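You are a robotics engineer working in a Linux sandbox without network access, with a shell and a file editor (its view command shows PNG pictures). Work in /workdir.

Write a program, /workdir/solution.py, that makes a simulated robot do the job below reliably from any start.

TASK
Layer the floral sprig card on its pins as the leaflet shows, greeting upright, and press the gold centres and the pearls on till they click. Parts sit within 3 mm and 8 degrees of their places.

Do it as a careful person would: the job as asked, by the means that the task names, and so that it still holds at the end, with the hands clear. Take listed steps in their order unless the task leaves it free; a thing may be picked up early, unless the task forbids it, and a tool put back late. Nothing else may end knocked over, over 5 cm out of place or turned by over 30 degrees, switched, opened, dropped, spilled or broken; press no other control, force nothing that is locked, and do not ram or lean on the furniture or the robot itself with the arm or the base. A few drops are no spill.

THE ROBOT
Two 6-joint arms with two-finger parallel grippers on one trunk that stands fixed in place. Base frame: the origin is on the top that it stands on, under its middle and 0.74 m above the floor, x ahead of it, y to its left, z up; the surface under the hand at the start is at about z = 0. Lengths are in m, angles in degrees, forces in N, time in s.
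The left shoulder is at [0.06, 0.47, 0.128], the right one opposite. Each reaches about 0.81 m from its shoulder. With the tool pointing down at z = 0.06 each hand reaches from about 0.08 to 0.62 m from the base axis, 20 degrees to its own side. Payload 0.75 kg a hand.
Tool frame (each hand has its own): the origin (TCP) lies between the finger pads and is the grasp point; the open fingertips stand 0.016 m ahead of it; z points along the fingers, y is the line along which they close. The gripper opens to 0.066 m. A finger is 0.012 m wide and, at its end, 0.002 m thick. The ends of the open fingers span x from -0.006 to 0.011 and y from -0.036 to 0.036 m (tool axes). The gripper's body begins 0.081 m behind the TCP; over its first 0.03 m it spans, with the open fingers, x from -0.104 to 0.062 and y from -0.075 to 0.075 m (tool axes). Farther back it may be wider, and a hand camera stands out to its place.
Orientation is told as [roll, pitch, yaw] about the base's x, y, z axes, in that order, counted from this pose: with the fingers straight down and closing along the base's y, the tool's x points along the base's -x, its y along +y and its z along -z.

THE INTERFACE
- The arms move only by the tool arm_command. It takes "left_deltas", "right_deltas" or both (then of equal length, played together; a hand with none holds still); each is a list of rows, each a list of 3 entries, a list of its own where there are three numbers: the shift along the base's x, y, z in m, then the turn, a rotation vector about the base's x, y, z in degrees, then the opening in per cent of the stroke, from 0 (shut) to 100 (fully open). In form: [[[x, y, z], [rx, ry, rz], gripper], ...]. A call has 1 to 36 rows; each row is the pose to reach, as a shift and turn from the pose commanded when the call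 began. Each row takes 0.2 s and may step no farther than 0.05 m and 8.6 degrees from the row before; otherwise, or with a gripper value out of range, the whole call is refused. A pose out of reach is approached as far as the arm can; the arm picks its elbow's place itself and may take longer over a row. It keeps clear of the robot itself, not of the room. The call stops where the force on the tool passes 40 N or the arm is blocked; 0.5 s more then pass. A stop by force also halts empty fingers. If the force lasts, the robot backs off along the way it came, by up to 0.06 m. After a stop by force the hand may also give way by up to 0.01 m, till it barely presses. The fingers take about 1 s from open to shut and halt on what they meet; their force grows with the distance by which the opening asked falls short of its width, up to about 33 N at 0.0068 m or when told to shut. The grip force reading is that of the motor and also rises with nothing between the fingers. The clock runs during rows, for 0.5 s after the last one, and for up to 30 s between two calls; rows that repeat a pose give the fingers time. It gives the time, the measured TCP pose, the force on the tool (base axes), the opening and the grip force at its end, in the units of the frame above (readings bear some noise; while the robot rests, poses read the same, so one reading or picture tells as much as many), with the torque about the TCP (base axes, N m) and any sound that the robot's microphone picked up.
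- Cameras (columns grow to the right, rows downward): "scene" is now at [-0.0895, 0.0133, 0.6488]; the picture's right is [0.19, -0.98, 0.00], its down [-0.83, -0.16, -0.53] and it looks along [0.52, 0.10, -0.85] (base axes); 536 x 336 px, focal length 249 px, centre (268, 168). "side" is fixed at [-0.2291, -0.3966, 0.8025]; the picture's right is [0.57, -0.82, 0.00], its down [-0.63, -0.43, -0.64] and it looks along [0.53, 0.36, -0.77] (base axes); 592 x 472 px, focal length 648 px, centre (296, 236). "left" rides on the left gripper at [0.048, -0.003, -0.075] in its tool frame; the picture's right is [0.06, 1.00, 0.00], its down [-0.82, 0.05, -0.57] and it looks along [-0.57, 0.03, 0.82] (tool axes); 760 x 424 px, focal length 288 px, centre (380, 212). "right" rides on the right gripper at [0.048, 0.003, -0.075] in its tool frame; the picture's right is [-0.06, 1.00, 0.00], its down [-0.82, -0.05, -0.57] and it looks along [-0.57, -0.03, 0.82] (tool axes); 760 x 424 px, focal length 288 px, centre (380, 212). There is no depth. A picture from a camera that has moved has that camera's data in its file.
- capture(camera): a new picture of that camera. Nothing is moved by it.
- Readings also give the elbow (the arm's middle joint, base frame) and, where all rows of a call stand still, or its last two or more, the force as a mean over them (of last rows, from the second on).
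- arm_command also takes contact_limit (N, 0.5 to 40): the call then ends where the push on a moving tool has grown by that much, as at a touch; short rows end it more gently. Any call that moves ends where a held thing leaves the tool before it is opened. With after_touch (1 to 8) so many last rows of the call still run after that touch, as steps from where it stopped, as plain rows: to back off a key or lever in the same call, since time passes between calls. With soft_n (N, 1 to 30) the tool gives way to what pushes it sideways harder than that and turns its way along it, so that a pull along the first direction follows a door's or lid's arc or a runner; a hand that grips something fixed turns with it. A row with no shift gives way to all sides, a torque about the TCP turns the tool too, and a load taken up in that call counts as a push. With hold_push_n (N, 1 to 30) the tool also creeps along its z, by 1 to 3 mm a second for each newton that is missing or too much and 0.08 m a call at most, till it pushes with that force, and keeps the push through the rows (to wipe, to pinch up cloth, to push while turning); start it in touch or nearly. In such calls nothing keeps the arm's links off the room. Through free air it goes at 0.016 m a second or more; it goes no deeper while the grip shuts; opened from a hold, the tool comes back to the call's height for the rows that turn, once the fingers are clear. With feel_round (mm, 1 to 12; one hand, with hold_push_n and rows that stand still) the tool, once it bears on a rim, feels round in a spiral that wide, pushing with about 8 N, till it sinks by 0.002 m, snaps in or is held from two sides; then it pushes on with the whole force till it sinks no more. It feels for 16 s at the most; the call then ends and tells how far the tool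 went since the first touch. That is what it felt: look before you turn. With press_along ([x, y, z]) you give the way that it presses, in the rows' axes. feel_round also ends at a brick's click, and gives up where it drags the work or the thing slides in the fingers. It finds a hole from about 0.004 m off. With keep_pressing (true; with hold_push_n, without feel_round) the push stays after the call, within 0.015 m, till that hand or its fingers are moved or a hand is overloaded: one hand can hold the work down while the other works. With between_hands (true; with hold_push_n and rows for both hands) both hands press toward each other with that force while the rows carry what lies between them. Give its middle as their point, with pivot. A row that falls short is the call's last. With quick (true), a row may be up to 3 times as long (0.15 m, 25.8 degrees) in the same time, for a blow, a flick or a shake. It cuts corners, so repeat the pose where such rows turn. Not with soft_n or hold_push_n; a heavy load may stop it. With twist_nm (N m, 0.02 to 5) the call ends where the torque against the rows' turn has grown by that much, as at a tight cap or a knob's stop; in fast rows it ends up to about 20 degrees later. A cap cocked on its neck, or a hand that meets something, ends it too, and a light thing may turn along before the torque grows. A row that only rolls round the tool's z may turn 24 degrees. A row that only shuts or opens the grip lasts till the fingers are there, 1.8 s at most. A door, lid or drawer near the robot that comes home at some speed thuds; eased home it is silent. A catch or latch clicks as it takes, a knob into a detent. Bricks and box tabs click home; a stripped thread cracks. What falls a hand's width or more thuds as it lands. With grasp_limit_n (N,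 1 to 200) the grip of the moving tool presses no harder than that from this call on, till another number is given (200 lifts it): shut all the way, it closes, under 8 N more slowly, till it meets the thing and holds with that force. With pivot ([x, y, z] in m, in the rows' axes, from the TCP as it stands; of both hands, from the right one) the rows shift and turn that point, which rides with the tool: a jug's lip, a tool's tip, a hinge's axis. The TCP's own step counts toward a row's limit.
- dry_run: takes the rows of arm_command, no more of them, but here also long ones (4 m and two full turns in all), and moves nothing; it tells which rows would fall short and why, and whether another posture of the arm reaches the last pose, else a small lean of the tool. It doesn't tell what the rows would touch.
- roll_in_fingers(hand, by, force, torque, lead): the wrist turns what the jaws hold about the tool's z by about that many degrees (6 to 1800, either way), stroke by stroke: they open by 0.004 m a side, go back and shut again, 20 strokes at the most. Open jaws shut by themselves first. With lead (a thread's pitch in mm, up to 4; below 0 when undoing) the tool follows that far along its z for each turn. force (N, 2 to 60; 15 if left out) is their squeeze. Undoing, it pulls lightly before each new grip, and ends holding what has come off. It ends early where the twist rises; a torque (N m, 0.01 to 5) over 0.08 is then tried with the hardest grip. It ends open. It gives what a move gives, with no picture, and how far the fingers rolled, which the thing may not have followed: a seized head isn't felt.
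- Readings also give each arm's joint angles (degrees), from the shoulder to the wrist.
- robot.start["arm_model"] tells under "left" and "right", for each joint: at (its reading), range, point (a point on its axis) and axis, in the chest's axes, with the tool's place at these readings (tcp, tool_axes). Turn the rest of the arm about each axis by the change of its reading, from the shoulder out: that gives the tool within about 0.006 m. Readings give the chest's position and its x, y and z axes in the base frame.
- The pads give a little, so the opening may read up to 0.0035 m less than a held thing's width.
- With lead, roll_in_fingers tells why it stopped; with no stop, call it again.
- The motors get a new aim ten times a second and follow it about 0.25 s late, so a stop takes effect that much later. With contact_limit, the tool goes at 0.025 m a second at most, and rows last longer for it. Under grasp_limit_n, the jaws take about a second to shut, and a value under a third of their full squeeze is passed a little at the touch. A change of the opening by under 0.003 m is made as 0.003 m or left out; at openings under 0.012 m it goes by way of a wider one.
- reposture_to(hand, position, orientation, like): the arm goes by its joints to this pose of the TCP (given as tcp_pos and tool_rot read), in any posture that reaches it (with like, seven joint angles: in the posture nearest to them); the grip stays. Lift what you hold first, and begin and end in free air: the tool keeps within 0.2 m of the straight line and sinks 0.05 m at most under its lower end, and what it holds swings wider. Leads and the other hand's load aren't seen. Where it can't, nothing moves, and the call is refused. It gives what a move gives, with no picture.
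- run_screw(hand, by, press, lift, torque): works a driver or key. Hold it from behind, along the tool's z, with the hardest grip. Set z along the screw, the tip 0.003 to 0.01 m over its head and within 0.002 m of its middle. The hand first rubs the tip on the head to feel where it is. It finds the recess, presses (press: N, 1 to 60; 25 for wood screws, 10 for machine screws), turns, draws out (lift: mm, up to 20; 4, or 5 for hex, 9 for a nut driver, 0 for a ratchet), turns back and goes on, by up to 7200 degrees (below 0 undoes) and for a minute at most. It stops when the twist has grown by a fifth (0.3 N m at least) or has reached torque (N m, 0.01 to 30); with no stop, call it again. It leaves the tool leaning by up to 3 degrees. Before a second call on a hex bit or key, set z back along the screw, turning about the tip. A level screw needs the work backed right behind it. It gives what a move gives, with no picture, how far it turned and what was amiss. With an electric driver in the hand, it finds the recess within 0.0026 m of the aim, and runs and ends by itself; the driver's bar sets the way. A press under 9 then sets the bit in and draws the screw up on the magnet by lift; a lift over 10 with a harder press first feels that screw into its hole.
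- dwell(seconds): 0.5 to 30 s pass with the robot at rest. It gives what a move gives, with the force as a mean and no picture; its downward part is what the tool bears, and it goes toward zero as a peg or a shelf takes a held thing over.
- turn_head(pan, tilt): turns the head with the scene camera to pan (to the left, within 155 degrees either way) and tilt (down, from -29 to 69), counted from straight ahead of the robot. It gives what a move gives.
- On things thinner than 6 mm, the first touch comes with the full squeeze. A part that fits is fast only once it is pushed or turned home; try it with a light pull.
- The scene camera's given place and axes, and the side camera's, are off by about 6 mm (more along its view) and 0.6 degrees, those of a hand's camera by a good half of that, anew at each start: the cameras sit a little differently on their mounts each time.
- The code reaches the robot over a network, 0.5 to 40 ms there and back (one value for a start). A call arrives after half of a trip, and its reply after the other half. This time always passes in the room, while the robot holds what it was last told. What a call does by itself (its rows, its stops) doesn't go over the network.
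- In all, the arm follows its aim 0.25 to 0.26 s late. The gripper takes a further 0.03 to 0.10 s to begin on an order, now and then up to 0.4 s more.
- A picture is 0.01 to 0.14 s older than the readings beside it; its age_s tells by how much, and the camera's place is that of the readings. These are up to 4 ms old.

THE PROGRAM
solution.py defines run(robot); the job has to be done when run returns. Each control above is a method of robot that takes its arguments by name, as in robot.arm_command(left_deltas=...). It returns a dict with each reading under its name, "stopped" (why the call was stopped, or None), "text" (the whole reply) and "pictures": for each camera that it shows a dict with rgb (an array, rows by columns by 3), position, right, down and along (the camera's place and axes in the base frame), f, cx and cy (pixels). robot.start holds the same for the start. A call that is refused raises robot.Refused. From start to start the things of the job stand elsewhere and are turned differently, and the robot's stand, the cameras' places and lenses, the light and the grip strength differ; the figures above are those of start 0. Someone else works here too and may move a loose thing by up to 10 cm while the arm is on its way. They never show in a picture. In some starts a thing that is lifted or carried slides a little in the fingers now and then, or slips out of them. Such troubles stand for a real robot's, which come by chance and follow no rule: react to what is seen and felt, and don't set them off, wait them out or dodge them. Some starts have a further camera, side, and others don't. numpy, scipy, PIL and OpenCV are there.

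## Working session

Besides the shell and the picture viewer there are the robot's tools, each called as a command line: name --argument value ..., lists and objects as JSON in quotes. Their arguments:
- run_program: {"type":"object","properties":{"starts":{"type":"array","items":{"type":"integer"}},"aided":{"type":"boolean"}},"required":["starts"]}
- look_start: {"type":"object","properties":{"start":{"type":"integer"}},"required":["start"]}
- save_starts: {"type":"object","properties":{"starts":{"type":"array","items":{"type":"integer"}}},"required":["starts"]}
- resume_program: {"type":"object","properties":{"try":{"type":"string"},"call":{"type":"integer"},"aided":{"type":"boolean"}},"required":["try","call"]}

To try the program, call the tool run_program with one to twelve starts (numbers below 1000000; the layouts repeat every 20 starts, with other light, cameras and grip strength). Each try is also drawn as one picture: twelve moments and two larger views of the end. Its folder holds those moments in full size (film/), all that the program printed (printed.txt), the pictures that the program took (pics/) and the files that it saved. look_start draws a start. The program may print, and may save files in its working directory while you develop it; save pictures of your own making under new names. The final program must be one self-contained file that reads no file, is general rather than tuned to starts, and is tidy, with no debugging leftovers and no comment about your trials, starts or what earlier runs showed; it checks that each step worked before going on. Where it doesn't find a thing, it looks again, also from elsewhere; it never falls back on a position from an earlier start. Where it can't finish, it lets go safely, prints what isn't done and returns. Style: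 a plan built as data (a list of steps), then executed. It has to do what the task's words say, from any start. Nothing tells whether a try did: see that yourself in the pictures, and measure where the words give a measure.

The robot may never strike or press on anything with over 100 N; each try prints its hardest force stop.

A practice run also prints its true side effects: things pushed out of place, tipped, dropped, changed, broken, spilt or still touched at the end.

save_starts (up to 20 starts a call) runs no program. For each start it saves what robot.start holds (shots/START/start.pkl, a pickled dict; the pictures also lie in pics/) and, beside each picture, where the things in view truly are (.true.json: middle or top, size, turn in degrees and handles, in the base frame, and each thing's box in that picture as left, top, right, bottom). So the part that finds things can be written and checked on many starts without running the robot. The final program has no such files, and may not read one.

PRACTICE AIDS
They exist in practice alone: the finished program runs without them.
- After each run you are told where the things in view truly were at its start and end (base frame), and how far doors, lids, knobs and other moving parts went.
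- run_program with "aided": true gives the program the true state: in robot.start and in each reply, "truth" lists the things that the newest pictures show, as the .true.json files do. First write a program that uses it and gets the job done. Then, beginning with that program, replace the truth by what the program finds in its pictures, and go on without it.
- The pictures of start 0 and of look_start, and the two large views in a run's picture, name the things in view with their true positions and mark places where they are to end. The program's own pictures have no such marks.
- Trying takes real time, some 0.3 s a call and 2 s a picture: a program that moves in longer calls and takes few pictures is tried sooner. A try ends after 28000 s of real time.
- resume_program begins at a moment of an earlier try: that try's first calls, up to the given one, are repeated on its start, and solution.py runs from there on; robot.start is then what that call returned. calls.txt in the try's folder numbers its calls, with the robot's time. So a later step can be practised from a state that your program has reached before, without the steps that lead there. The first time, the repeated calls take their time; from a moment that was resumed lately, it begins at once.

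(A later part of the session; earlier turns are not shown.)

```bash
cd /workdir && cat src/c_vision.py
```

```text
# ---------------------------------------------------------------- pictures

# Lowest and highest hue in degrees, and least and full strength, of the log colours.
HUES = {'pink': (-8, 40, 0.12, 0.7), 'orange': (-60, -35, 0.12, 0.95), 'yellow': (-95, -66, 0.12, 1.15),
        'gold': (-95, -52, 0.42, 1.15), 'green': (-155, -108, 0.12, 0.6)}


def log_colour(rgb):
    """Log red over green, log blue over green and log brightness."""
    logs = np.log(np.float32(rgb) + 6)
    return np.stack([logs[..., 0] - logs[..., 1], logs[..., 2] - logs[..., 1], logs.mean(-1)], -1)


def grey_of(rgb):
    """The colour that the grey things have in this picture."""
    colours = log_colour(cv2.GaussianBlur(rgb, (0, 0), 1))[::2, ::2].reshape(-1, 3)
    colours = colours[colours[:, 2] > 4.4]
    grey = np.array([0, 0.06, 0])
    for radius in (0.15, 0.07, 0.04, 0.04):
        grey = np.median(colours[np.hypot(*(colours - grey).T[:2]) < radius], axis=0)
    return np.float32(grey)


def hue_match(colour, seen, slack=0):
    low, high = HUES[colour][:2]
    hue = np.arctan2(seen[..., 1], seen[..., 0]) / DEG
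    return ramp(hue + slack, low - 5, low + 5) * ramp(hue - slack, high + 5, high - 5)


def rim_match(colour, inside, outside):
    """How much two colours look like the two sides of the rim of a thing of that colour (0 to 1)."""
    strength, lighter = np.hypot(inside[..., 0], inside[..., 1]), inside[..., 2] - outside[..., 2]
    beside = np.hypot(outside[..., 0], outside[..., 1])
    if colour == 'ink':
        return ramp((inside - outside) @ [1, -1, 0], 0.05, 0.12) * ramp(beside, 0.25, 0.15)
    if colour == 'dark':
        return ramp(lighter, -0.25, -0.55)
    if colour == 'navy':
        return ramp(lighter, -0.12, -0.3) * ramp(inside[..., 1] - inside[..., 0], 0, 0.08)
    if colour == 'white':
        return ramp(strength, 0.28, 0.18) * np.maximum(ramp(lighter, 0.06, 0.18), ramp(beside, 0.1, 0.3))
    if colour == 'grey':
        return ramp(strength, 0.2, 0.1) * ramp(outside[..., 0] - outside[..., 1], 0.12, 0.25)
    kept = np.sum(inside[..., :2] * outside[..., :2], axis=-1) / (strength ** 2 + 1e-6)
    ends = np.maximum(ramp(kept, 0.8, 0.55), 0.55 * ramp(np.linalg.norm(inside - outside, axis=-1), 0.05, 0.16))
    return hue_match(colour, inside, 8) * ramp(strength - HUES[colour][2], 0, 0.13) * ends


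def sample(image, px):
    return cv2.remap(image, np.float32(px[..., 0]), np.float32(px[..., 1]), cv2.INTER_LINEAR)


def fill(mask, px, value=1):
    cv2.fillPoly(mask, [np.int32(np.clip(px, -3e4, 3e4) * 16)], value, shift=4)


class View:
    """One picture, with the pose of its camera as far as it is known."""

    def __init__(self, picture, grey, camera):
        self.rgb = np.float32(picture['rgb'])
        self.colours = log_colour(cv2.GaussianBlur(self.rgb, (0, 0), 0.7)) - grey
        self.camera, self.matches = camera, defaultdict(Match)
        self.focal, self.centre = picture['f'], np.array([picture['cx'], picture['cy']]) - 0.5
        self.free = np.pad(np.ones(np.subtract(self.rgb.shape[:2], 2), np.float32), 1)

    def balance(self, points):
        """Makes the colour that most of these points have the grey one. Returns the change."""
        px = self.project(points)[None]
        seen = sample(self.colours, px)[sample(self.free, px) > 0.5]
        change = np.median(seen, axis=0) if len(seen) > 40 else np.zeros(3, np.float32)
        self.colours -= change
        return change

    def project(self, points):
        local = apply(inverse(self.camera), points)
        return self.centre + self.focal * local[:, :2] / np.maximum(local[:, 2:], 5)

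    def plan(self, where, xs, ys):
        """The colours on a grid in the level plane of that pose, and where they are in plain view."""
        grid = np.stack(np.meshgrid(xs, ys), -1)
        px = self.project(apply(where, at_height(grid.reshape(-1, 2), 0))).reshape(grid.shape)
        return sample(self.colours, px), sample(self.free, px)

    def on_level(self, px, z):
        """Where the rays through these pixels meet the height z."""
        rays = at_height((np.atleast_2d(px) - self.centre) / self.focal, 1) @ self.camera[:3, :3].T
        return self.camera[:3, 3] + rays * (z - self.camera[2, 3]) / np.minimum(rays[:, 2:], -0.02)

    def eye(self, where):
        return apply(inverse(where), self.camera[:3, 3])

    def cover(self, shape, where):
        return self.project(apply(where, shape.cover(self.eye(where))))

    def share(self, thing):
        """How much of the thing's outline is in plain view."""
        return sample(self.free, self.cover(thing.shape, thing.pose)[None]).mean()

    def without(self, things):
        """This view with the things blanked out."""
        view = copy(self)
        view.free = self.free.copy()
        for thing in things:
            fill(view.free, self.cover(thing.shape, thing.pose), 0)
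        return view

    def distance(self, thing):
        return np.linalg.norm((thing.pose - self.camera)[:3, 3])

    def hide_fingers(self, hand, opening):
        rows, columns = self.free.shape
        for side in Fingers(max(opening - 0.6, 0)).sides:
            knee, *tip, back = self.project(apply(hand, side))
            outward = np.sign(knee[0] - tip[0][0])
            knee = knee + 0.6 * (knee - tip[0])
            border = knee + [outward * columns, -40]
            far = back + 8 * (back - tip[-1])
            fill(self.free, np.array([border, knee, *tip, far, [border[0], 9 * rows]]), 0)

    def find_edges(self, px, normals, colour, reach, free):
        """For each pixel, how far along its normal the colour ends, and whether it does."""
        steps = np.arange(-reach - 3, reach + 4)
        lines = px[:, None] + steps[None, :, None] * normals[:, None]
        seen, clear = sample(self.colours, lines), sample(free, lines)

        def shifted(values, k):
            return values[:, 3 + k:len(steps) - 3 + k]

        score = np.minimum(np.minimum(shifted(clear, -3), shifted(clear, 3)), shifted(clear, 0))
        for k in (2, 3):
            score = np.minimum(score, rim_match(colour, shifted(seen, -k), shifted(seen, k)))
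        slope = np.linalg.norm(shifted(seen, 1) - shifted(seen, -1), axis=-1)
        score = score * (0.3 + 0.7 * slope / (np.max(slope * (score > 0.3), axis=1, keepdims=True) + 1e-6))
        best = np.argmax(score * (1 - 0.5 * abs(steps[3:-3]) / (reach + 1)), axis=1)
        found = score[np.arange(len(best)), best] > 0.25
        offsets = steps[3:-3][best].astype(float)
        for _ in range(2):
            profile = sample(self.rgb, px[:, None] + (offsets[:, None] + np.linspace(-3, 3, 13))[..., None] * normals[:, None])
            outside = profile[:, -2:].mean(1)
            jump = profile[:, :2].mean(1) - outside
            key = jump - 0.6 * jump.mean(1, keepdims=True) * (colour in (*HUES, 'ink'))
            share = np.einsum('nkc,nc->nk', profile - outside[:, None], key) / (np.sum(jump * key, 1)[:, None] + 1e-6)
            offsets += np.clip(0.5 * np.clip(share[:, 1:-1], -0.3, 1.3).sum(1) - 2.75, -1.5, 1.5)
        return offsets, found & (np.linalg.norm(jump, axis=1) > 15)

    def trace(self, thing, reach, free):
        """Points of the thing's outline that show, each with the pixel and normal of the edge found there."""
        points, ways = thing.shape.outline(self.eye(thing.pose))
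        px = self.project(apply(thing.pose, points))
        depth = apply(inverse(self.camera) @ thing.pose, points)[:, 2]
        shown = (sample(free, px[None])[0] > 0.5) & (depth > 20)
        points, ways, px = points[shown], ways[shown], px[shown]
        if not shown.any():
            return points, px, px, 0
        normals = unit(self.project(apply(thing.pose, points + 0.1 * ways)) - px) @ [[0, 1], [-1, 0]]
        offsets, found = self.find_edges(px, normals, thing.colour, reach, free)
        return points[found], (px + offsets[:, None] * normals)[found], normals[found], shown.sum()

    def misfit(self, where, points, px, normals):
        """Pixels from the outline to its edges, and their change with a shift of each point."""
        world = apply(where, points)
        local = apply(inverse(self.camera), world)
        slopes = np.c_[normals, -np.sum(normals * local[:, :2], 1) / local[:, 2]] * self.focal / local[:, 2:]
        return np.sum((px - self.project(world)) * normals, 1), slopes @ self.camera[:3, :3].T, world


@dataclass
class Match:
    """How well a thing's outline lies on the edges of a picture."""
    shown: int = 0
    hits: int = 0

    def good(self, share=0.5, least=12):
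        return self.hits >= max(least, share * self.shown)


def reaches_for(pixels):
    """How far to look for edges in each round of a fit."""
    return [reach for reach in (40, 28, 20, 14, 10, 7, 5, 3, 3) if reach <= max(pixels, 5)]


def align(view, things, camera_doubt, pivot, reaches):
    """Fits the camera and the things to the picture, each as far as its doubt allows.

    The camera's doubt is that of a twist about the pivot. Returns the twist
    that was made, the doubt that is left of it, and each thing's match.
    """
    mount = inverse(pose(pivot)) @ view.camera
    priors = [pose(pivot)] + [thing.pose for thing in things]
    weights = [np.linalg.inv(d + 1e-12 * np.eye(6)) for d in [camera_doubt] + [thing.doubt for thing in things]]
    twists = np.zeros((len(priors), 6))
    matches = {thing: Match() for thing in things}
    for reach in reaches:
        free, traces = view.free.copy(), {}
        for thing in sorted(things, key=lambda t: -t.summit):
            traces[thing] = view.trace(thing, reach, free)
            fill(free, view.cover(thing.shape, thing.pose), 0)
        scale = max(0.45, (reach - 1.5) / 3.5)
        for _ in range(3):
            normal, pull = np.zeros((twists.size, twists.size)), np.zeros(twists.size)
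            for k, weight in enumerate(weights):
                normal[6 * k:6 * k + 6, 6 * k:6 * k + 6] = weight
                pull[6 * k:6 * k + 6] = -weight @ twists[k]
            for k, thing in enumerate(things, 1):
                errors, slopes, world = view.misfit(thing.pose, *traces[thing][:3])
                matches[thing] = Match(traces[thing][3], int(np.sum(abs(errors) < 1.0)))
                rows = np.c_[-slopes, -np.cross(world - pivot - twists[0, :3], slopes),
                             slopes, np.cross(world - thing.pose[:3, 3], slopes)]
                trust = 0.4 / (scale ** 2 + errors ** 2)
                index = np.r_[:6, 6 * k:6 * k + 6]
                normal[np.ix_(index, index)] += rows.T @ (rows * trust[:, None])
                pull[index] += rows.T @ (trust * errors)
            doubts = np.linalg.inv(normal)
            twists += (doubts @ pull).reshape(-1, 6)
            view.camera = nudged(priors[0], twists[0]) @ mount
            for k, thing in enumerate(things, 1):
                thing.pose = nudged(priors[k], twists[k])
    for k, thing in enumerate(things, 1):
        thing.doubt = doubts[6 * k:6 * k + 6, 6 * k:6 * k + 6]
    return twists[0], doubts[:6, :6], matches


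def fit(view, thing, pixels):
    """Fits one thing to a picture whose camera is known, from so many pixels away. Returns its match."""
    return align(view, [thing], spread(0, 0, 0, 0), np.zeros(3), reaches_for(pixels))[2][thing]


def evidence(colour, seen, free):
    """How much each point of a top view has that colour."""
    strength = np.hypot(seen[..., 0], seen[..., 1])
    if colour in HUES:
        return hue_match(colour, seen) * ramp(strength + 0.08, *HUES[colour][2:])
    plain = (strength < 0.08) & (free > 0)
    level = np.median(seen[plain, 2]) if plain.any() else 0
    plain = np.float32(plain & (abs(seen[..., 2] - level) < 0.2))
    level += cv2.GaussianBlur(plain * (seen[..., 2] - level), (0, 0), 15) / (cv2.GaussianBlur(plain, (0, 0), 15) + 0.01)
    if colour == 'white':
        return ramp(seen[..., 2] - level, 0.02, 0.25) * ramp(strength, 0.28, 0.15)
    return ramp(seen[..., 2] - level, -0.15, -0.5) * ramp(seen[..., 1] - seen[..., 0], -0.05, 0.08)


def spot(view, thing, middle, radius, height, others=(), yaw=0, play=np.pi):
    """Seeks the thing lying level within the radius of that middle. Returns a score (0 to 1) and its pose."""
    size = np.linalg.norm(thing.shape.points[:, :2], axis=1).max()
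    cell = max(0.5, size / 40, np.max(radius) / 220)
    level, pad = height + 0.7 * thing.shape.top, int((size + 12) / cell)
    half = np.int32(np.broadcast_to(radius, 2) / cell)
    grid = np.stack(np.meshgrid(*(np.arange(-h - pad, h + pad + 1) for h in half)), -1) * cell + middle[:2]
    px = view.project(at_height(grid.reshape(-1, 2), level)).reshape(grid.shape)
    taken = np.zeros_like(view.free)
    for other in others:
        fill(taken, view.cover(other.shape, other.pose))
    free, vacant = sample(view.free, px), 1 - sample(cv2.dilate(taken, np.ones((3, 3))), px)
    shows = np.float32(evidence(thing.colour, sample(view.colours, px), free * vacant) * free * vacant)
    unprinted = np.hypot(*np.mgrid[-pad:pad + 1, -pad:pad + 1]) * cell >= thing.shape.printed
    band = cv2.getStructuringElement(cv2.MORPH_ELLIPSE, (2 * int(max(4 / cell, 2)) + 1,) * 2)
    play, best = min(play, thing.shape.period / 2), (0, None)
    for turned in np.arange(-play, play, min(3 / size, 0.12)):
        where = pose([*middle[:2], height], turn(z=yaw + turned))
        inside = np.zeros((2 * pad + 1,) * 2, np.float32)
        fill(inside, (view.on_level(view.cover(thing.shape, where), level) - where[:3, 3])[:, :2] / cell + pad)
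        own, around = inside * unprinted, cv2.dilate(inside, band) - inside
        scores = cv2.matchTemplate(shows, own / own.sum() - 0.8 * around / around.sum(), cv2.TM_CCORR)
        _, score, _, place = cv2.minMaxLoc(scores)
        if score > best[0]:
            best = (score, nudged(where, np.r_[(place - half) * cell, 0, 0, 0, 0]))
    return best



def ink_skew(view, thing):
    """Above 0 where the print's tall letters point to the thing's top, below 0 where it is upside down."""
    heights = np.arange(-7, 7.1, 0.25)
    seen, free = view.plan(raised(thing.pose, thing.shape.top), np.arange(-28, 28, 0.4), heights)
    light = seen[:, free.min(axis=0) > 0.5, 2]
    if light.shape[1] < 20:
        return 0
    dark, bright = np.percentile(light, (25, 95))
    ink = ramp(light, (dark + bright) / 2, bright).sum(axis=1) + 1e-6
    heights -= np.average(heights, weights=ink)
    return np.average(heights ** 3, weights=ink) / np.average(heights ** 2, weights=ink) ** 1.5


def printed_ring(view):
    """The ring that is printed on the laid panel, as a thing to take bearings from."""
    view = view.without(Thing('pin', 'gold', cap_shape(3.5, top, 1), 0, pose((x, y, 1))) for x, y, top in PINS.values())
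    level, corner = pose((0, 0, PANEL_TOP)), np.array([-70, -52])
    warmth = cv2.GaussianBlur(view.plan(level, *(np.arange(c, -c, 0.5) for c in corner))[0] @ [1, -1, 0], (0, 0), 1.2)
    rims = cv2.findContours(np.uint8(warmth > np.percentile(warmth, 35) + 0.11), cv2.RETR_LIST, cv2.CHAIN_APPROX_NONE)[0]
    edges = [along_edges(at_height(corner + rim[::-4, 0] / 2, 0), 2.2) for rim in rims if len(rim) > 100]
    if not edges:
        return None
    ring = Thing('ring', 'ink', Ink(*map(np.vstack, zip(*edges))), PANEL_TOP, level, spread(0.15, 0.1, 0.1, 0.15), placed=True)
    _, px, normals, _ = view.trace(ring, 3, view.free)
    points, onward = (view.on_level(p, PANEL_TOP) - level[:3, 3] for p in (px, px + normals @ [[0, -1], [1, 0]]))
    return replace(ring, shape=Ink(points, unit(onward - points))) if len(points) > 40 else None
```

```bash
cd /workdir && cat src/d_arm.py src/e_bench.py
```

```text
# ---------------------------------------------------------------- the arms

STROKE = 66.1
CRUISE = 62                     # the height at which the fingertips clear everything
JOINTS = [0, 1, 3, 4, 5, 6]
TIP = pose((3.3, 0, 16))        # the fingertips in the tool's frame
UPRIGHT = np.diag([-1, 1, -1])  # the tool's axes when its angles read zero


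def down(p, yaw):
    """The hand pointing down at p, with its camera toward yaw."""
    return pose(p, turn(z=yaw) @ np.diag([1, -1, -1]))


def camera_pose(picture):
    axes = np.transpose([picture['right'], picture['down'], picture['along']])
    return pose(1e3 * np.array(picture['position']), Rotation.from_matrix(axes).as_matrix())


class Chain:
    """An arm's kinematics, as its motors read them."""

    def __init__(self, start, side, from_base):
        model = start['arm_model'][side]
        chest = from_base @ pose(1e3 * np.array(start['chest position']), np.transpose(start['chest axes']))
        self.zero, self.range = (np.array(model[key])[JOINTS] * DEG for key in ('at', 'range'))
        self.points = apply(chest, 1e3 * np.array(model['point'])[JOINTS])
        self.axes = unit(np.array(model['axis'])[JOINTS]) @ chest[:3, :3].T
        self.sense = np.sign(self.axes[0, 2])       # the arms are mirror images
        tool = Rotation.from_matrix(np.transpose(model['tool_axes'])).as_matrix()
        self.tip = chest @ pose(1e3 * np.array(model['tcp']), tool) @ TIP

    def at(self, q):
        """The hand's pose and its Jacobian."""
        moved, points, axes = np.eye(4), [], []
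        for point, axis, rot in zip(self.points, self.axes, Rotation.from_rotvec(self.axes * (q - self.zero)[:, None]).as_matrix()):
            points.append(apply(moved, point))
            axes.append(moved[:3, :3] @ axis)
            moved = moved @ pose(point - rot @ point, rot)
        hand = moved @ self.tip
        return hand, np.c_[np.cross(axes, hand[:3, 3] - points), axes].T


def solve(kinematics, goal, q):
    """Joint angles near q that give the goal, or None."""
    scale = np.array([1, 1, 1, 200, 200, 200])
    for _ in range(40):
        hand, jacobian = kinematics(q)
        error, jacobian = difference(goal, hand) * scale, jacobian * scale[:, None]
        if abs(error).max() < 0.005:
            return q
        step = np.linalg.solve(jacobian.T @ jacobian + 0.1 * np.eye(6), jacobian.T @ error)
        q = q + step / max(1, abs(step).max() / 0.3)
    return None


class Errors:
    """How far the hand truly lies from its reading: a Gaussian process over the joint angles."""
    FIXED = np.square(np.r_[[2 * DEG] * 6, [2 * DEG] * 6, [1.5] * 3, [0.5 * DEG] * 3, 10, 10, 2, 0.2 * DEG, 0.2 * DEG, DEG])

    def __init__(self):
        self.angles, self.rows, self.values = np.zeros((0, 6)), np.zeros((0, 6, 24)), np.zeros(0)
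        self.gram, self.inverse, self.weights = np.zeros((0, 0)), np.zeros((0, 0)), np.zeros((0, 24))

    @staticmethod
    def basis(hand, jacobian):
        """The effect of joint offsets, of sag, and of offsets of the tool and of the card."""
        weight_arm = jacobian[2] - np.cross(jacobian[3:].T, 120 * hand[:3, 2])[:, 2]
        card = np.eye(6)
        card[:3, 3:] = np.cross(np.eye(3), hand[:3, 3]).T
        return np.c_[jacobian, jacobian * weight_arm / [400, 400, 300, 80, 80, 80], np.kron(np.eye(2), hand[:3, :3]), card]

    def kernel(self, q, angles, ages):
        apart = np.linalg.norm((angles - q) * [1, 1, 1, 1, 1, 0.5], axis=1)
        local = (0.5 * DEG) ** 2 * np.exp(-0.5 * (apart / 0.7) ** 2) + (0.08 * DEG) ** 2 * np.exp(-apart / 0.4)
        local += (0.03 * DEG) ** 2 * np.exp(-ages / 2)
        return self.FIXED + local[:, None] * (np.arange(24) < 6)

    def links(self, q, age):
        return self.kernel(q, self.angles, np.arange(len(self.angles))[::-1] + age)

    def mean(self, q, basis):
        return basis @ np.sum(self.links(q, 0) * self.weights, axis=0)

    def doubt(self, q, basis):
        shared = (self.rows * self.links(q, 1)[:, None]).reshape(-1, 24) @ basis.T
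        return basis * self.kernel(q, q[None], np.zeros(1)) @ basis.T - shared.T @ self.inverse @ shared

    def learn(self, q, basis, error, twist, before, after):
        """Takes in a fit that moved the estimate by twist, to error, and narrowed its doubt from before to after."""
        gains, axes = np.linalg.eigh(np.linalg.inv(after) - np.linalg.inv(before))
        roots = np.sqrt(np.maximum(gains, 1e-4))
        rows = roots[:, None] * axes.T @ basis
        value = roots * (axes.T @ error) + axes.T @ np.linalg.solve(before, twist) / roots
        shared = (self.rows * self.links(q, 1)[:, None]).reshape(-1, 24) @ rows.T
        own = rows * self.kernel(q, q[None], np.zeros(1)) @ rows.T + np.eye(6)
        self.gram = np.block([[self.gram, shared], [shared.T, own]])
        self.angles, self.values = np.vstack([self.angles, q]), np.r_[self.values, value]
        self.rows = np.concatenate([self.rows, rows[None]])
        self.inverse = np.linalg.inv(self.gram)
        self.weights = np.einsum('nij,ni->nj', self.rows, np.linalg.solve(self.gram, self.values).reshape(-1, 6))


class Arm:
    """Moves a hand to true poses, through the friction in its joints."""
    # How far the command leads a joint that turns backward, and one that turns forward, at 500 mm of reach.
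    LEADS = np.array([[-0.14, -1.9, -0.8, -0.2, -0.2, -0.15], [0.18, -0.35, -0.1, 0.35, 0.4, 0.2]]) * DEG
    SHAKE = np.array([0.8, -0.8, 0.5, -0.4, 0]) * DEG       # leaves a wrist joint in the middle of its play
    STIFFNESS = np.array([43, 265, 227, 10, 37, 10])        # N m for each radian
    WRIST = np.isin(np.arange(6), (3, 4))
    FINE = ([3, 4, 5], [1, 3, 4, 5], [1, 2, 3, 4, 5], [0, 1, 2, 3, 4, 5])

    def __init__(self, robot, side, from_base):
        self.robot, self.side, self.from_base = robot, side, from_base
        self.chain, self.errors = Chain(robot.start, side, from_base), Errors()
        self.leads = self.LEADS.copy()
        self.read(robot.start)
        self.order, self.asked = self.q, STROKE         # commanded angles and opening
        self.mount = self.grey = None                   # the camera in the hand's frame; its colour cast
        self.held = self.grip = self.grip_doubt = None  # the thing in the fingers; its pose in the hand's frame
        self.squash = 1.0                               # the share of its width that the fingers leave it
        self.origin = None                              # the hand's pose when it took the thing
        self.clicked = False                            # whether a click was heard in one of its moves

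    def read(self, reply):
        rot = Rotation.from_euler('xyz', reply[f'{self.side}_tool_rot'], degrees=True).as_matrix() @ UPRIGHT
        tip = self.from_base @ pose(1e3 * np.array(reply[f'{self.side}_tcp_pos']), rot) @ TIP
        angles = np.array(reply[f'{self.side}_joint angles'])[JOINTS] * DEG
        solved = solve(self.chain.at, tip, angles)
        self.q = angles if solved is None else solved
        self.opening, self.pinch = 1e3 * reply[f'{self.side}_width'], reply[f'{self.side}_finger_force']
        self.force = self.from_base[:3, :3] @ reply[f'{self.side}_contact_force']

    def truly(self, q):
        """The hand's true pose at these readings, and its Jacobian."""
        hand, jacobian = self.chain.at(q)
        return nudged(hand, self.errors.mean(q, Errors.basis(hand, jacobian))), jacobian

    @property
    def hand(self):
        return self.truly(self.q)[0]

    def carried(self):
        """The held thing as it now is in the fingers."""
        hand = self.hand
        to_card = np.kron(np.eye(2), hand[:3, :3])
        shape = self.held.shape.gripped(unit(self.grip[1, :3] * [1, 1, 0]), self.squash)
        return replace(self.held, shape=shape, pose=hand @ self.grip, doubt=to_card @ self.grip_doubt @ to_card.T)

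    def note_grip(self, thing):
        """Takes the held thing to be where this copy of it is."""
        hand = self.hand
        to_card = np.kron(np.eye(2), hand[:3, :3])
        self.grip, self.grip_doubt = inverse(hand) @ thing.pose, to_card.T @ thing.doubt @ to_card

    def doubt(self):
        return self.errors.doubt(self.q, Errors.basis(*self.chain.at(self.q)))

    def learn(self, hand, twist, before, after):
        read, jacobian = self.chain.at(self.q)
        self.errors.learn(self.q, Errors.basis(read, jacobian), difference(hand, read), twist, before, after)

    def posture(self, goal):
        """Joint angles for the goal that keep well within the arm's range, or None."""
        out = (goal[:3, 3] - 216 * goal[:3, 2] - self.chain.points[0])[:2]
        waist = np.arctan2(-out[0], out[1])
        roll = wrapped(waist - np.arctan2(goal[0, 0], -goal[1, 0]))
        q = solve(self.truly, goal, np.array([self.chain.sense * waist, 20 * DEG, 80 * DEG, 0, 80 * DEG, self.chain.sense * roll]))
        if q is None:
            return None
        q[5] = wrapped(q[5])
        low, high = self.chain.range.T + np.array([[8, 8, 22, 8, 8, 12], [-8, -6, -15, -8, -6, -12]]) * DEG
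        return q if np.all((low < q) & (q < high)) else None

    def tool(self, q):
        """The TCP's pose in the base frame, as it is read at these angles."""
        return inverse(self.from_base) @ self.chain.at(q)[0] @ inverse(TIP)

    def load(self, q):
        """By how much the arm's weight scales the leads."""
        reach = np.linalg.norm((apply(self.chain.at(q)[0], (0, 0, -150)) - self.chain.points[0])[:2]) / 500
        return np.array([[1, reach, (1 + reach) / 2, 1, 1, 1], np.ones(6)])

    def eased(self):
        """Commanded angles at which friction surely holds each joint where it is."""
        low, high = self.leads * self.load(self.q)
        return self.q + np.clip(self.order - self.q, 0.7 * low + 0.3 * high, 0.3 * low + 0.7 * high)

    def note_leads(self, ways):
        """Learns from the lead that is left after each joint was sent the given way."""
        load = self.load(self.q)
        misses = np.clip((self.order - self.q) / load - self.leads, -0.5 * DEG, 0.5 * DEG)
        self.leads += 0.4 * misses * np.array([ways < 0, ways > 0]) * ~self.WRIST
        self.leads[0] = np.minimum(self.leads[0], self.leads[1] - 0.15 * DEG)

    def anchor(self):
        """Sets the commanded pose outright, as rows only shift it."""
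        order = self.eased()
        tool = self.tool(order)
        with suppress(self.robot.Refused):
            self.read(self.robot.reposture_to(
                hand=self.side, position=(tool[:3, 3] / 1e3).tolist(), like=np.insert(order / DEG, 2, 0).tolist(),
                orientation=Rotation.from_matrix(tool[:3, :3] @ UPRIGHT).as_euler('xyz', degrees=True).tolist()))
            self.order = order

    def send(self, orders, openings=None, **options):
        """Plays rows of commanded joint angles, with one opening or with one for each row."""
        openings = np.broadcast_to(self.asked if openings is None else np.clip(openings, 0, STROKE), len(orders))
        start = self.tool(self.order)
        deltas = [difference(self.tool(q), start) for q in orders]
        rows = [[(d[:3] / 1e3).tolist(), (d[3:] / DEG).tolist(), 100 * float(w) / STROKE] for d, w in zip(deltas, openings)]
        try:
            reply = self.robot.arm_command(**{f'{self.side}_deltas': rows}, **options)
        except self.robot.Refused as refusal:
            raise Trouble(f'the {self.side} arm refused a move: {refusal}') from None
        self.read(reply)
        self.clicked |= any(sound in str(reply.get('heard')) for sound in ('click', 'snap'))
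        self.order, self.asked = self.q if reply['stopped'] else orders[-1], openings[-1]
        if reply['stopped']:
            raise Trouble(f"the {self.side} arm was stopped: {reply['stopped']}")

    def follow(self, poses, openings=None):
        """Goes through poses that lie close together, one in each row."""
        q, lead, orders = self.q, self.order - self.q, []
        for goal in poses:
            before, q = q, solve(self.truly, goal, q)
            if q is None or np.any((q < self.chain.range[:, 0]) | (q > self.chain.range[:, 1])):
                raise Trouble(f'the {self.side} arm cannot reach {goal[:3, 3].round()}')
            low, high = self.leads * self.load(q)
            lead = np.clip(lead + 10 * (q - before), low, high)
            orders.append(q + lead)
        openings = np.broadcast_to(self.asked if openings is None else openings, len(orders))
        orders, openings = orders + orders[-1:], np.r_[openings, openings[-1]]
        for k in range(0, len(orders), 36):
            self.send(orders[k:k + 36], openings[k:k + 36])
        self.note_leads(1.0 * (lead >= high) - (lead <= low))

    def travel(self, *goals, opening=None, speed=36):
        """Goes through the goals along straight lines, to within a few millimetres."""
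        poses = [self.hand]
        for goal in goals:
            start = poses[-1]
            first, last = self.posture(start), self.posture(goal)
            yaw = wrapped(np.arctan2(goal[1, 0], goal[0, 0]) - np.arctan2(start[1, 0], start[0, 0]))
            swing = 0
            if first is not None and last is not None and max(abs(first[3]), abs(last[3])) < 1:
                by_joints = self.chain.sense * (last - first) @ [1, 0, 0, 0, 0, -1]
                yaw, swing = by_joints + wrapped(yaw - by_joints), abs(last - first).max()
            way = difference(goal, pose(start[:3, 3], turn(z=yaw) @ start[:3, :3]))
            turning = max(abs(yaw) + np.linalg.norm(way[3:]), swing)
            count = int(1.25 * max(np.linalg.norm(way[:3]) / speed, turning / (6.5 * DEG))) + 2
            pace = np.minimum(np.minimum(np.arange(count) + 1.5, np.arange(count)[::-1] + 0.5), max(1, count / 6))
            for share in np.cumsum(pace) / pace.sum():
                rot = turn(z=(share - 1) * yaw) @ turn(*share * way[3:]) @ turn(z=yaw) @ start[:3, :3]
                poses.append(pose(start[:3, 3] + share * way[:3], rot))
        self.follow(poses[1:], opening)

    def carry(self, goal, opening=None):
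        """Goes to the goal over the top of everything."""
        ways = [raised(end, CRUISE - end[2, 3]) for end in (self.hand, goal) if end[2, 3] < CRUISE - 8]
        self.travel(*ways, goal, opening=opening)

    def settle(self, goal, tolerance, point=(0, 0, 0), tries=8, stride=np.inf, shake=True):
        """Brings a point of the hand to where the goal puts it, moving as few joints as will do.

        The tolerance holds for the place across and in height (mm), and for lean and yaw (degrees).
        No step changes the height by more than the stride. Returns whether the tolerance was met.
        """
        scale = np.repeat(tolerance, [2, 1, 2, 1]) * [1, 1, 1, DEG, DEG, DEG]
        for attempt in range(tries + 1):
            hand, jacobian = self.truly(self.q)
            jacobian[:3] += np.cross(jacobian[3:].T, hand[:3, :3] @ point).T
            error, jacobian = difference(goal @ pose(point), hand @ pose(point)) / scale, jacobian / scale[:, None]
< truncated lines 275-290 >
... high = self.leads * self.load(self.q)
        shaken = self.WRIST & (step != 0) & shake
        lead = np.where(shaken, (low + high) / 2, np.where(step > 0, high, low))
        first, last = (np.where(step != 0, self.q + lead + share * step, self.eased()) for share in (0.5, 1))
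        orders = np.array([first] + [last] * (4 if shaken.any() else 1))
        self.send(orders + np.outer(self.SHAKE[:len(orders)], shaken))
        self.note_leads(np.sign(step))
        self.leads += 0.4 * shaken * np.clip(self.order - self.q - lead, -DEG, DEG)

    def lift(self, height):
        """Rises straight up in small steps, as is needed to come off a pin. Returns whether the hand followed."""
        goal = raised(self.hand, height)
        self.settle(goal, (2, 2.5, 3, 3), stride=3.5, tries=3 + int(height / 3), shake=False)
        return goal[2, 3] - self.hand[2, 3] < max(2.5, height / 2)

    def rise(self, point):
        """The hand's twist that comes of raising a point of it by 1 mm with the shoulder alone."""
        hand, jacobian = self.truly(self.q)
        gain = (jacobian[:3, 1] + np.cross(jacobian[3:, 1], hand[:3, :3] @ point))[2]
        return jacobian[:, 1] / gain, 1 / gain

    def swung(self, goal, height, point):
        """The pose at that height above the goal from which the shoulder alone brings the hand to it."""
        return nudged(goal, self.rise(point)[0] * height)

    def swing(self, height, point):
        """Changes the height by the shoulder alone, which keeps the hand on a sure arc."""
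        self.shift(np.eye(6)[1] * height * self.rise(point)[1])

    def push(self, start, force):
        """Presses straight down with about that force from the angles at the start."""
        torque = -force * self.truly(start)[1][2] / 1e3
        low, high = self.leads * self.load(start)
        order = start + np.interp(torque, (-1, 1), (0, 1)) * (high - low) + low + torque / self.STIFFNESS
        self.send(np.linspace(self.order, order, 5)[[1, 2, 3, 4, 4]])

    def fingers(self, opening):
        self.send([self.eased()] * 3, opening)

    def squeeze(self, force, opening=0):
        """Shuts the fingers to that opening, but with no more than that force."""
        for _ in range(5):
            before = self.opening
            with suppress(Trouble):     # a part that gives way is reported as having left the fingers
                self.send([self.eased()] * 4, opening, grasp_limit_n=force)
                if before - self.opening < 0.3 or (self.pinch > 0.7 * force and not opening):
                    break


# ---------------------------------------------------------------- keeping track of things

FROM_BASE = pose(rot=turn(z=90 * DEG))
BARE_MAT = np.array([(x, y, MAT_TOP) for x in range(-330, 331, 6) for y in range(-82, 183, 6)
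                     if abs(y) > 75 or x > 100 or -135 < x < -100])
POST = cap_shape(6.5, 13, 0.1)


def alike(one, other):
    """Whether one thing's colours could be taken for the other's."""
    return one.colour == other.colour or {one.colour, other.colour} in ({'gold', 'yellow'}, {'white', 'navy'})


class Bench:
    """The arms, the cameras, and what they have shown of the kit."""

    def __init__(self, robot):
        self.robot, self.things = robot, kit()
        self.card, self.mat = self.things['card'], self.things['mat']
        self.arms = {side: Arm(robot, side, FROM_BASE) for side in ('left', 'right')}
        self.ring = None                # the print on the laid panel
        self.rough = set()              # things that have yet to be seen closely
        self.posts = np.zeros((0, 3))   # points of the stands that parts were taken from

    def picture(self, camera):
        return self.robot.capture(camera=camera)['pictures'][camera]

    def parts(self):
        return [thing for thing in self.things.values() if thing not in (self.card, self.mat)]

    def known(self, besides=None):
        """The parts that lie in known places."""
        held = [arm.held for arm in self.arms.values()]
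        return [thing for thing in self.parts() if thing.pose is not None and thing not in held and thing is not besides]

    def floor(self, point):
        """The height of the top under that point."""
        if np.all(abs(point[:2]) < (85, 60)):
            return PANEL_TOP if self.ring else CARD_TOP
        return MAT_TOP * np.all(abs(point[:2] - self.mat.pose[:2, 3]) < (340, 140))

    def lose(self, thing, last):
        thing.pose, thing.last, thing.slack, thing.placed = None, last[:2], (6, 10), False

    @staticmethod
    def park(arm):
        """Takes the hand up and aside, out of the head's view and the other hand's way."""
        hand, shoulder = arm.hand, arm.chain.points[0]
        aside = down((0.85 * shoulder[0] + 0.15 * arm.from_base[0, 3], shoulder[1] + 290, 170), -90 * DEG)
        if np.linalg.norm((aside - hand)[:3, 3]) > 30:
            arm.travel(*[raised(hand, 45)] * int(hand[2, 3] < 70 and arm.posture(raised(hand, 45)) is not None), aside)
        arm.anchor()

    def make_way(self, arm):
        for other in self.arms.values():
            if other is not arm and abs(other.hand[0, 3]) < 330:
                self.park(other)

    def get_ready(self):
        """Finds the card and the kit, and learns where the hands truly are."""
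        for arm in self.arms.values():
            self.park(arm)
        self.survey(*self.find_card())
        for arm in self.arms.values():
            self.find_fingers(arm)
            self.tour(arm)

    def find_card(self):
        """Makes the card's frame that of the arms. Returns the head's picture and its camera's pose."""
        for pan, tilt_down in ((0, 60), (20, 55), (-20, 55), (0, 45)):
            self.robot.turn_head(pan=pan, tilt=tilt_down)
            picture = self.picture('scene')
            view = View(picture, grey_of(picture['rgb']), FROM_BASE @ camera_pose(picture))
            score, where = spot(view, self.card, np.array([0, 300]), (350, 250), CARD_TOP)
            if score > 0.5:
                from_base = inverse(raised(where, -CARD_TOP)) @ FROM_BASE
                for side, old in list(self.arms.items()):
                    arm = self.arms[side] = Arm(self.robot, side, from_base)
                    arm.q, arm.order = old.q, old.order
                self.card.pose, self.card.doubt = pose((0, 0, CARD_TOP)), spread(0, 0, 0, 0)
                self.mat.pose, self.mat.doubt = pose((0, 50, 0)), spread(10, 0, 0, 2)
                return picture, from_base @ camera_pose(picture)
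        raise Trouble('the card was not found')

    def survey(self, picture, camera):
        """Seeks the cut-outs in the head's picture, in which the caps are too small to tell."""
        view = View(picture, grey_of(picture['rgb']), camera)
        align(view, [self.card, self.mat], spread(15, 5, 0.6, 3), np.zeros(3), reaches_for(14))
        self.mat.doubt = spread(2, 0, 0, 0.4)
        on_mat = np.zeros_like(view.free)
        fill(on_mat, view.cover(self.mat.shape, self.mat.pose))
        fill(on_mat, view.cover(rectangle(100, 75, 0, 0), self.card.pose), 0)
        view.free *= on_mat
        for thing in self.parts():
            if isinstance(thing.shape, Flat):
                score, where = spot(view, thing, self.mat.pose[:3, 3], (330, 135), thing.rest, self.known())
                if score > 0.1:
                    thing.pose, thing.doubt = where, spread(4, 0, 0, 5)
                    self.rough.add(thing)

    def find_fingers(self, arm):
        """Learns how the camera sits on the hand from the outline of the open fingers."""
        self.make_way(arm)
        for x, y in ((120, 60), (200, 40), (0, 20)):
            arm.travel(down((x * np.sign(arm.chain.points[0, 0]), y, 150), -90 * DEG), opening=STROKE)
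            picture = self.picture(arm.side)
            arm.grey = grey_of(picture['rgb'])
            view = View(picture, arm.grey, inverse(arm.chain.at(arm.q)[0]) @ arm.from_base @ camera_pose(picture))
            fingers = Thing('fingers', 'dark', Fingers(arm.opening), 0, np.eye(4), spread(0, 0, 0, 0))
            if align(view, [fingers], spread(4, 4, 0.35, 0.35), view.camera[:3, 3], reaches_for(40))[2][fingers].good(0.7):
                arm.mount = view.camera
                return
        raise Trouble(f'the {arm.side} camera does not show its fingers')

    def tour(self, arm):
        """Looks at the card from two sides and then at the arm's half of the mat."""
        self.make_way(arm)
        side = np.sign(arm.chain.points[0, 0])
        for x, y, z, yaw in ((20, -10, 90, 20), (60, 0, 60, 90), (170, 40, 75, 70), (150, 135, 125, 0)):
            arm.travel(down((side * x, y, z), (side * yaw - 90) * DEG), opening=STROKE)
            view = self.look(arm)
        for thing in self.parts():
            if thing.pose is None:
                self.discover(view, thing, arm.hand[:3, 3], (220, 62))

    def discover(self, view, thing, middle, radius):
        """Seeks a thing whose place is unknown in a picture from a hand. Returns whether it was found."""
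        others = [other for other in self.known() if alike(thing, other)]
        for height in dict.fromkeys((thing.rest, MAT_TOP)):
            score, thing.pose = spot(view, thing, middle, radius, height, others)
            if score > 0.25 and self.examine(view, thing, 8):
                self.rough.add(thing)
                return True
        thing.pose = None
        return False

    def search(self, thing):
        """Goes over the mat with the hands' cameras, beginning where the thing last was, till it is found."""
        stations = sorted(product((-170, 170), (135, 45, -45)), key=lambda station: np.hypot(*np.subtract(thing.last, station)))
        for x, y in [np.clip(thing.last, (-300, -45), (300, 135)), *stations]:
            arm, goal = self.arms['left' if x < 0 else 'right'], down((x, y, 130), np.sign(60.5 - y) * 90 * DEG)
            if arm.posture(goal) is not None:
                self.make_way(arm)
                arm.carry(goal, STROKE)
                if self.discover(self.look(arm), thing, np.array([x, y]), (220, min(110, 200 - y))):
                    return
        raise Trouble('it was not found')

    def look(self, arm, beside=None, touched=False):
        """Takes a picture from the hand, and refines by it where the hand and the things in view are.

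        That includes what the hand holds, or what the arm beside it holds; this may have touched something.
        """
        view = View(self.picture(arm.side), arm.grey, arm.hand @ arm.mount)
        view.hide_fingers(arm.hand, arm.opening)
        arm.grey = arm.grey + view.balance(BARE_MAT)
        if arm.held:
            creep = spread(0.7, 0.8, 3, 1.5) if touched else spread(0.15, 0.1, 0.7, 0.7)
            self.see_grip(arm, view, creep, spread(2.5, 2.5, 8, 8))
        self.see_marks(arm, view.without([other.carried() for other in (arm, beside) if other and other.held]))
        view.camera = arm.hand @ arm.mount
        if beside:
            self.see_grip(beside, view, spread(1, 1, 1, 0.7), spread(8, 8, 3, 4))
        rest = view.without([other.carried() for other in (arm, beside) if other and other.held])
        for thing in self.known():
            if thing in self.rough and rest.share(thing) > 0.9 and view.distance(thing) < min(220, 1.5 * view.eye(thing.pose)[2]):
                self.examine(rest, thing, 12)
        return view

    def see_marks(self, arm, view):
        """Learns the hand's true pose from the things that are well known and show where they should."""
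        hand, doubt = arm.hand, arm.doubt()
        unsure = np.sqrt(np.diag(doubt)) * view.focal
        reaches = reaches_for(4 * (unsure[:3].max() / (hand[2, 3] + 80) + unsure[3:].max()))
        fixed = [self.card, self.mat]
        marks = [self.ring if self.ring and thing.name == 'panel' else thing for thing in fixed + self.known()]
        marks = [thing for thing in marks if thing not in self.rough and view.share(thing) > 0]
        amiss = []
        while marks:
            trials = [replace(t, doubt=t.doubt + spread(0.06, 0, 0, 0.1) * (t not in fixed)) for t in marks]
            twist, left, matches = align(view, trials, doubt, hand[:3, 3], reaches)
            view.matches.update(zip(marks, matches.values()))
            poor = [t for t in marks if view.matches[t].shown > 20 and not view.matches[t].good(0.3, 0)]
            if not poor:
                for thing, trial in zip(marks, trials):
                    thing.pose, thing.doubt = trial.pose, trial.doubt
                if sum(match.hits for match in matches.values()) > 80:
                    self.rough.update(thing for thing in amiss if thing not in fixed and not thing.placed)
                return arm.learn(nudged(hand, twist), twist, doubt, left)
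            view.camera, amiss = hand @ arm.mount, amiss + poor
            marks = [thing for thing in marks if thing not in poor]

    def examine(self, view, thing, radius):
        """Seeks the thing near its last place in a picture from a hand. Returns whether it is there."""
        others = [other for other in self.known(thing) if other not in self.rough]
        clear = view.without([other for other in others if other.summit > thing.summit + 1])
        period, yaw = thing.shape.period, heading(thing.pose)
        starts = [thing.pose]
        if not thing.placed:
            others = [other for other in others if alike(thing, other)]
            score, where = spot(clear, thing, thing.pose[:3, 3], radius, thing.pose[2, 3], others, yaw, radius / 16)
            starts += [where] * int(score > 0.15)
        elif len(thing.shape.holes) == 1:
            starts += [thing.pose @ pose(rot=turn(z=angle)) for angle in np.arange(8 * DEG, period - 4 * DEG, 8 * DEG)]
        best, match = None, Match()
        for start in starts:
            trial = replace(thing, pose=start, doubt=spread(1.5, *thing.slack, 5 * (period > 1)))
            found = fit(clear, trial, 7)
            if found.good(0.45) and found.hits > 1.1 * match.hits:
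                best, match = trial, found
            if match.good(0.75):
                break
        view.matches[thing] = match
        if best is None:
            return False
        thing.pose, thing.doubt = best.pose, best.doubt + spread(0.3, 0, 0, 0.3)
        self.rough.discard(thing)
        return True

    @staticmethod
    def see_grip(arm, view, creep, slip):
        """Refines the pose of the held thing, which has crept a little in the fingers or has slipped."""
        best = None
        for doubt, pixels in ((creep, 5), (slip, 20)):
            trial = arm.carried()
            trial.doubt += doubt
            match = fit(view, trial, pixels)
            if best is None or match.hits > 1.15 * view.matches[arm.held].hits + 3:
                best, view.matches[arm.held] = trial, match
        arm.note_grip(best)
```

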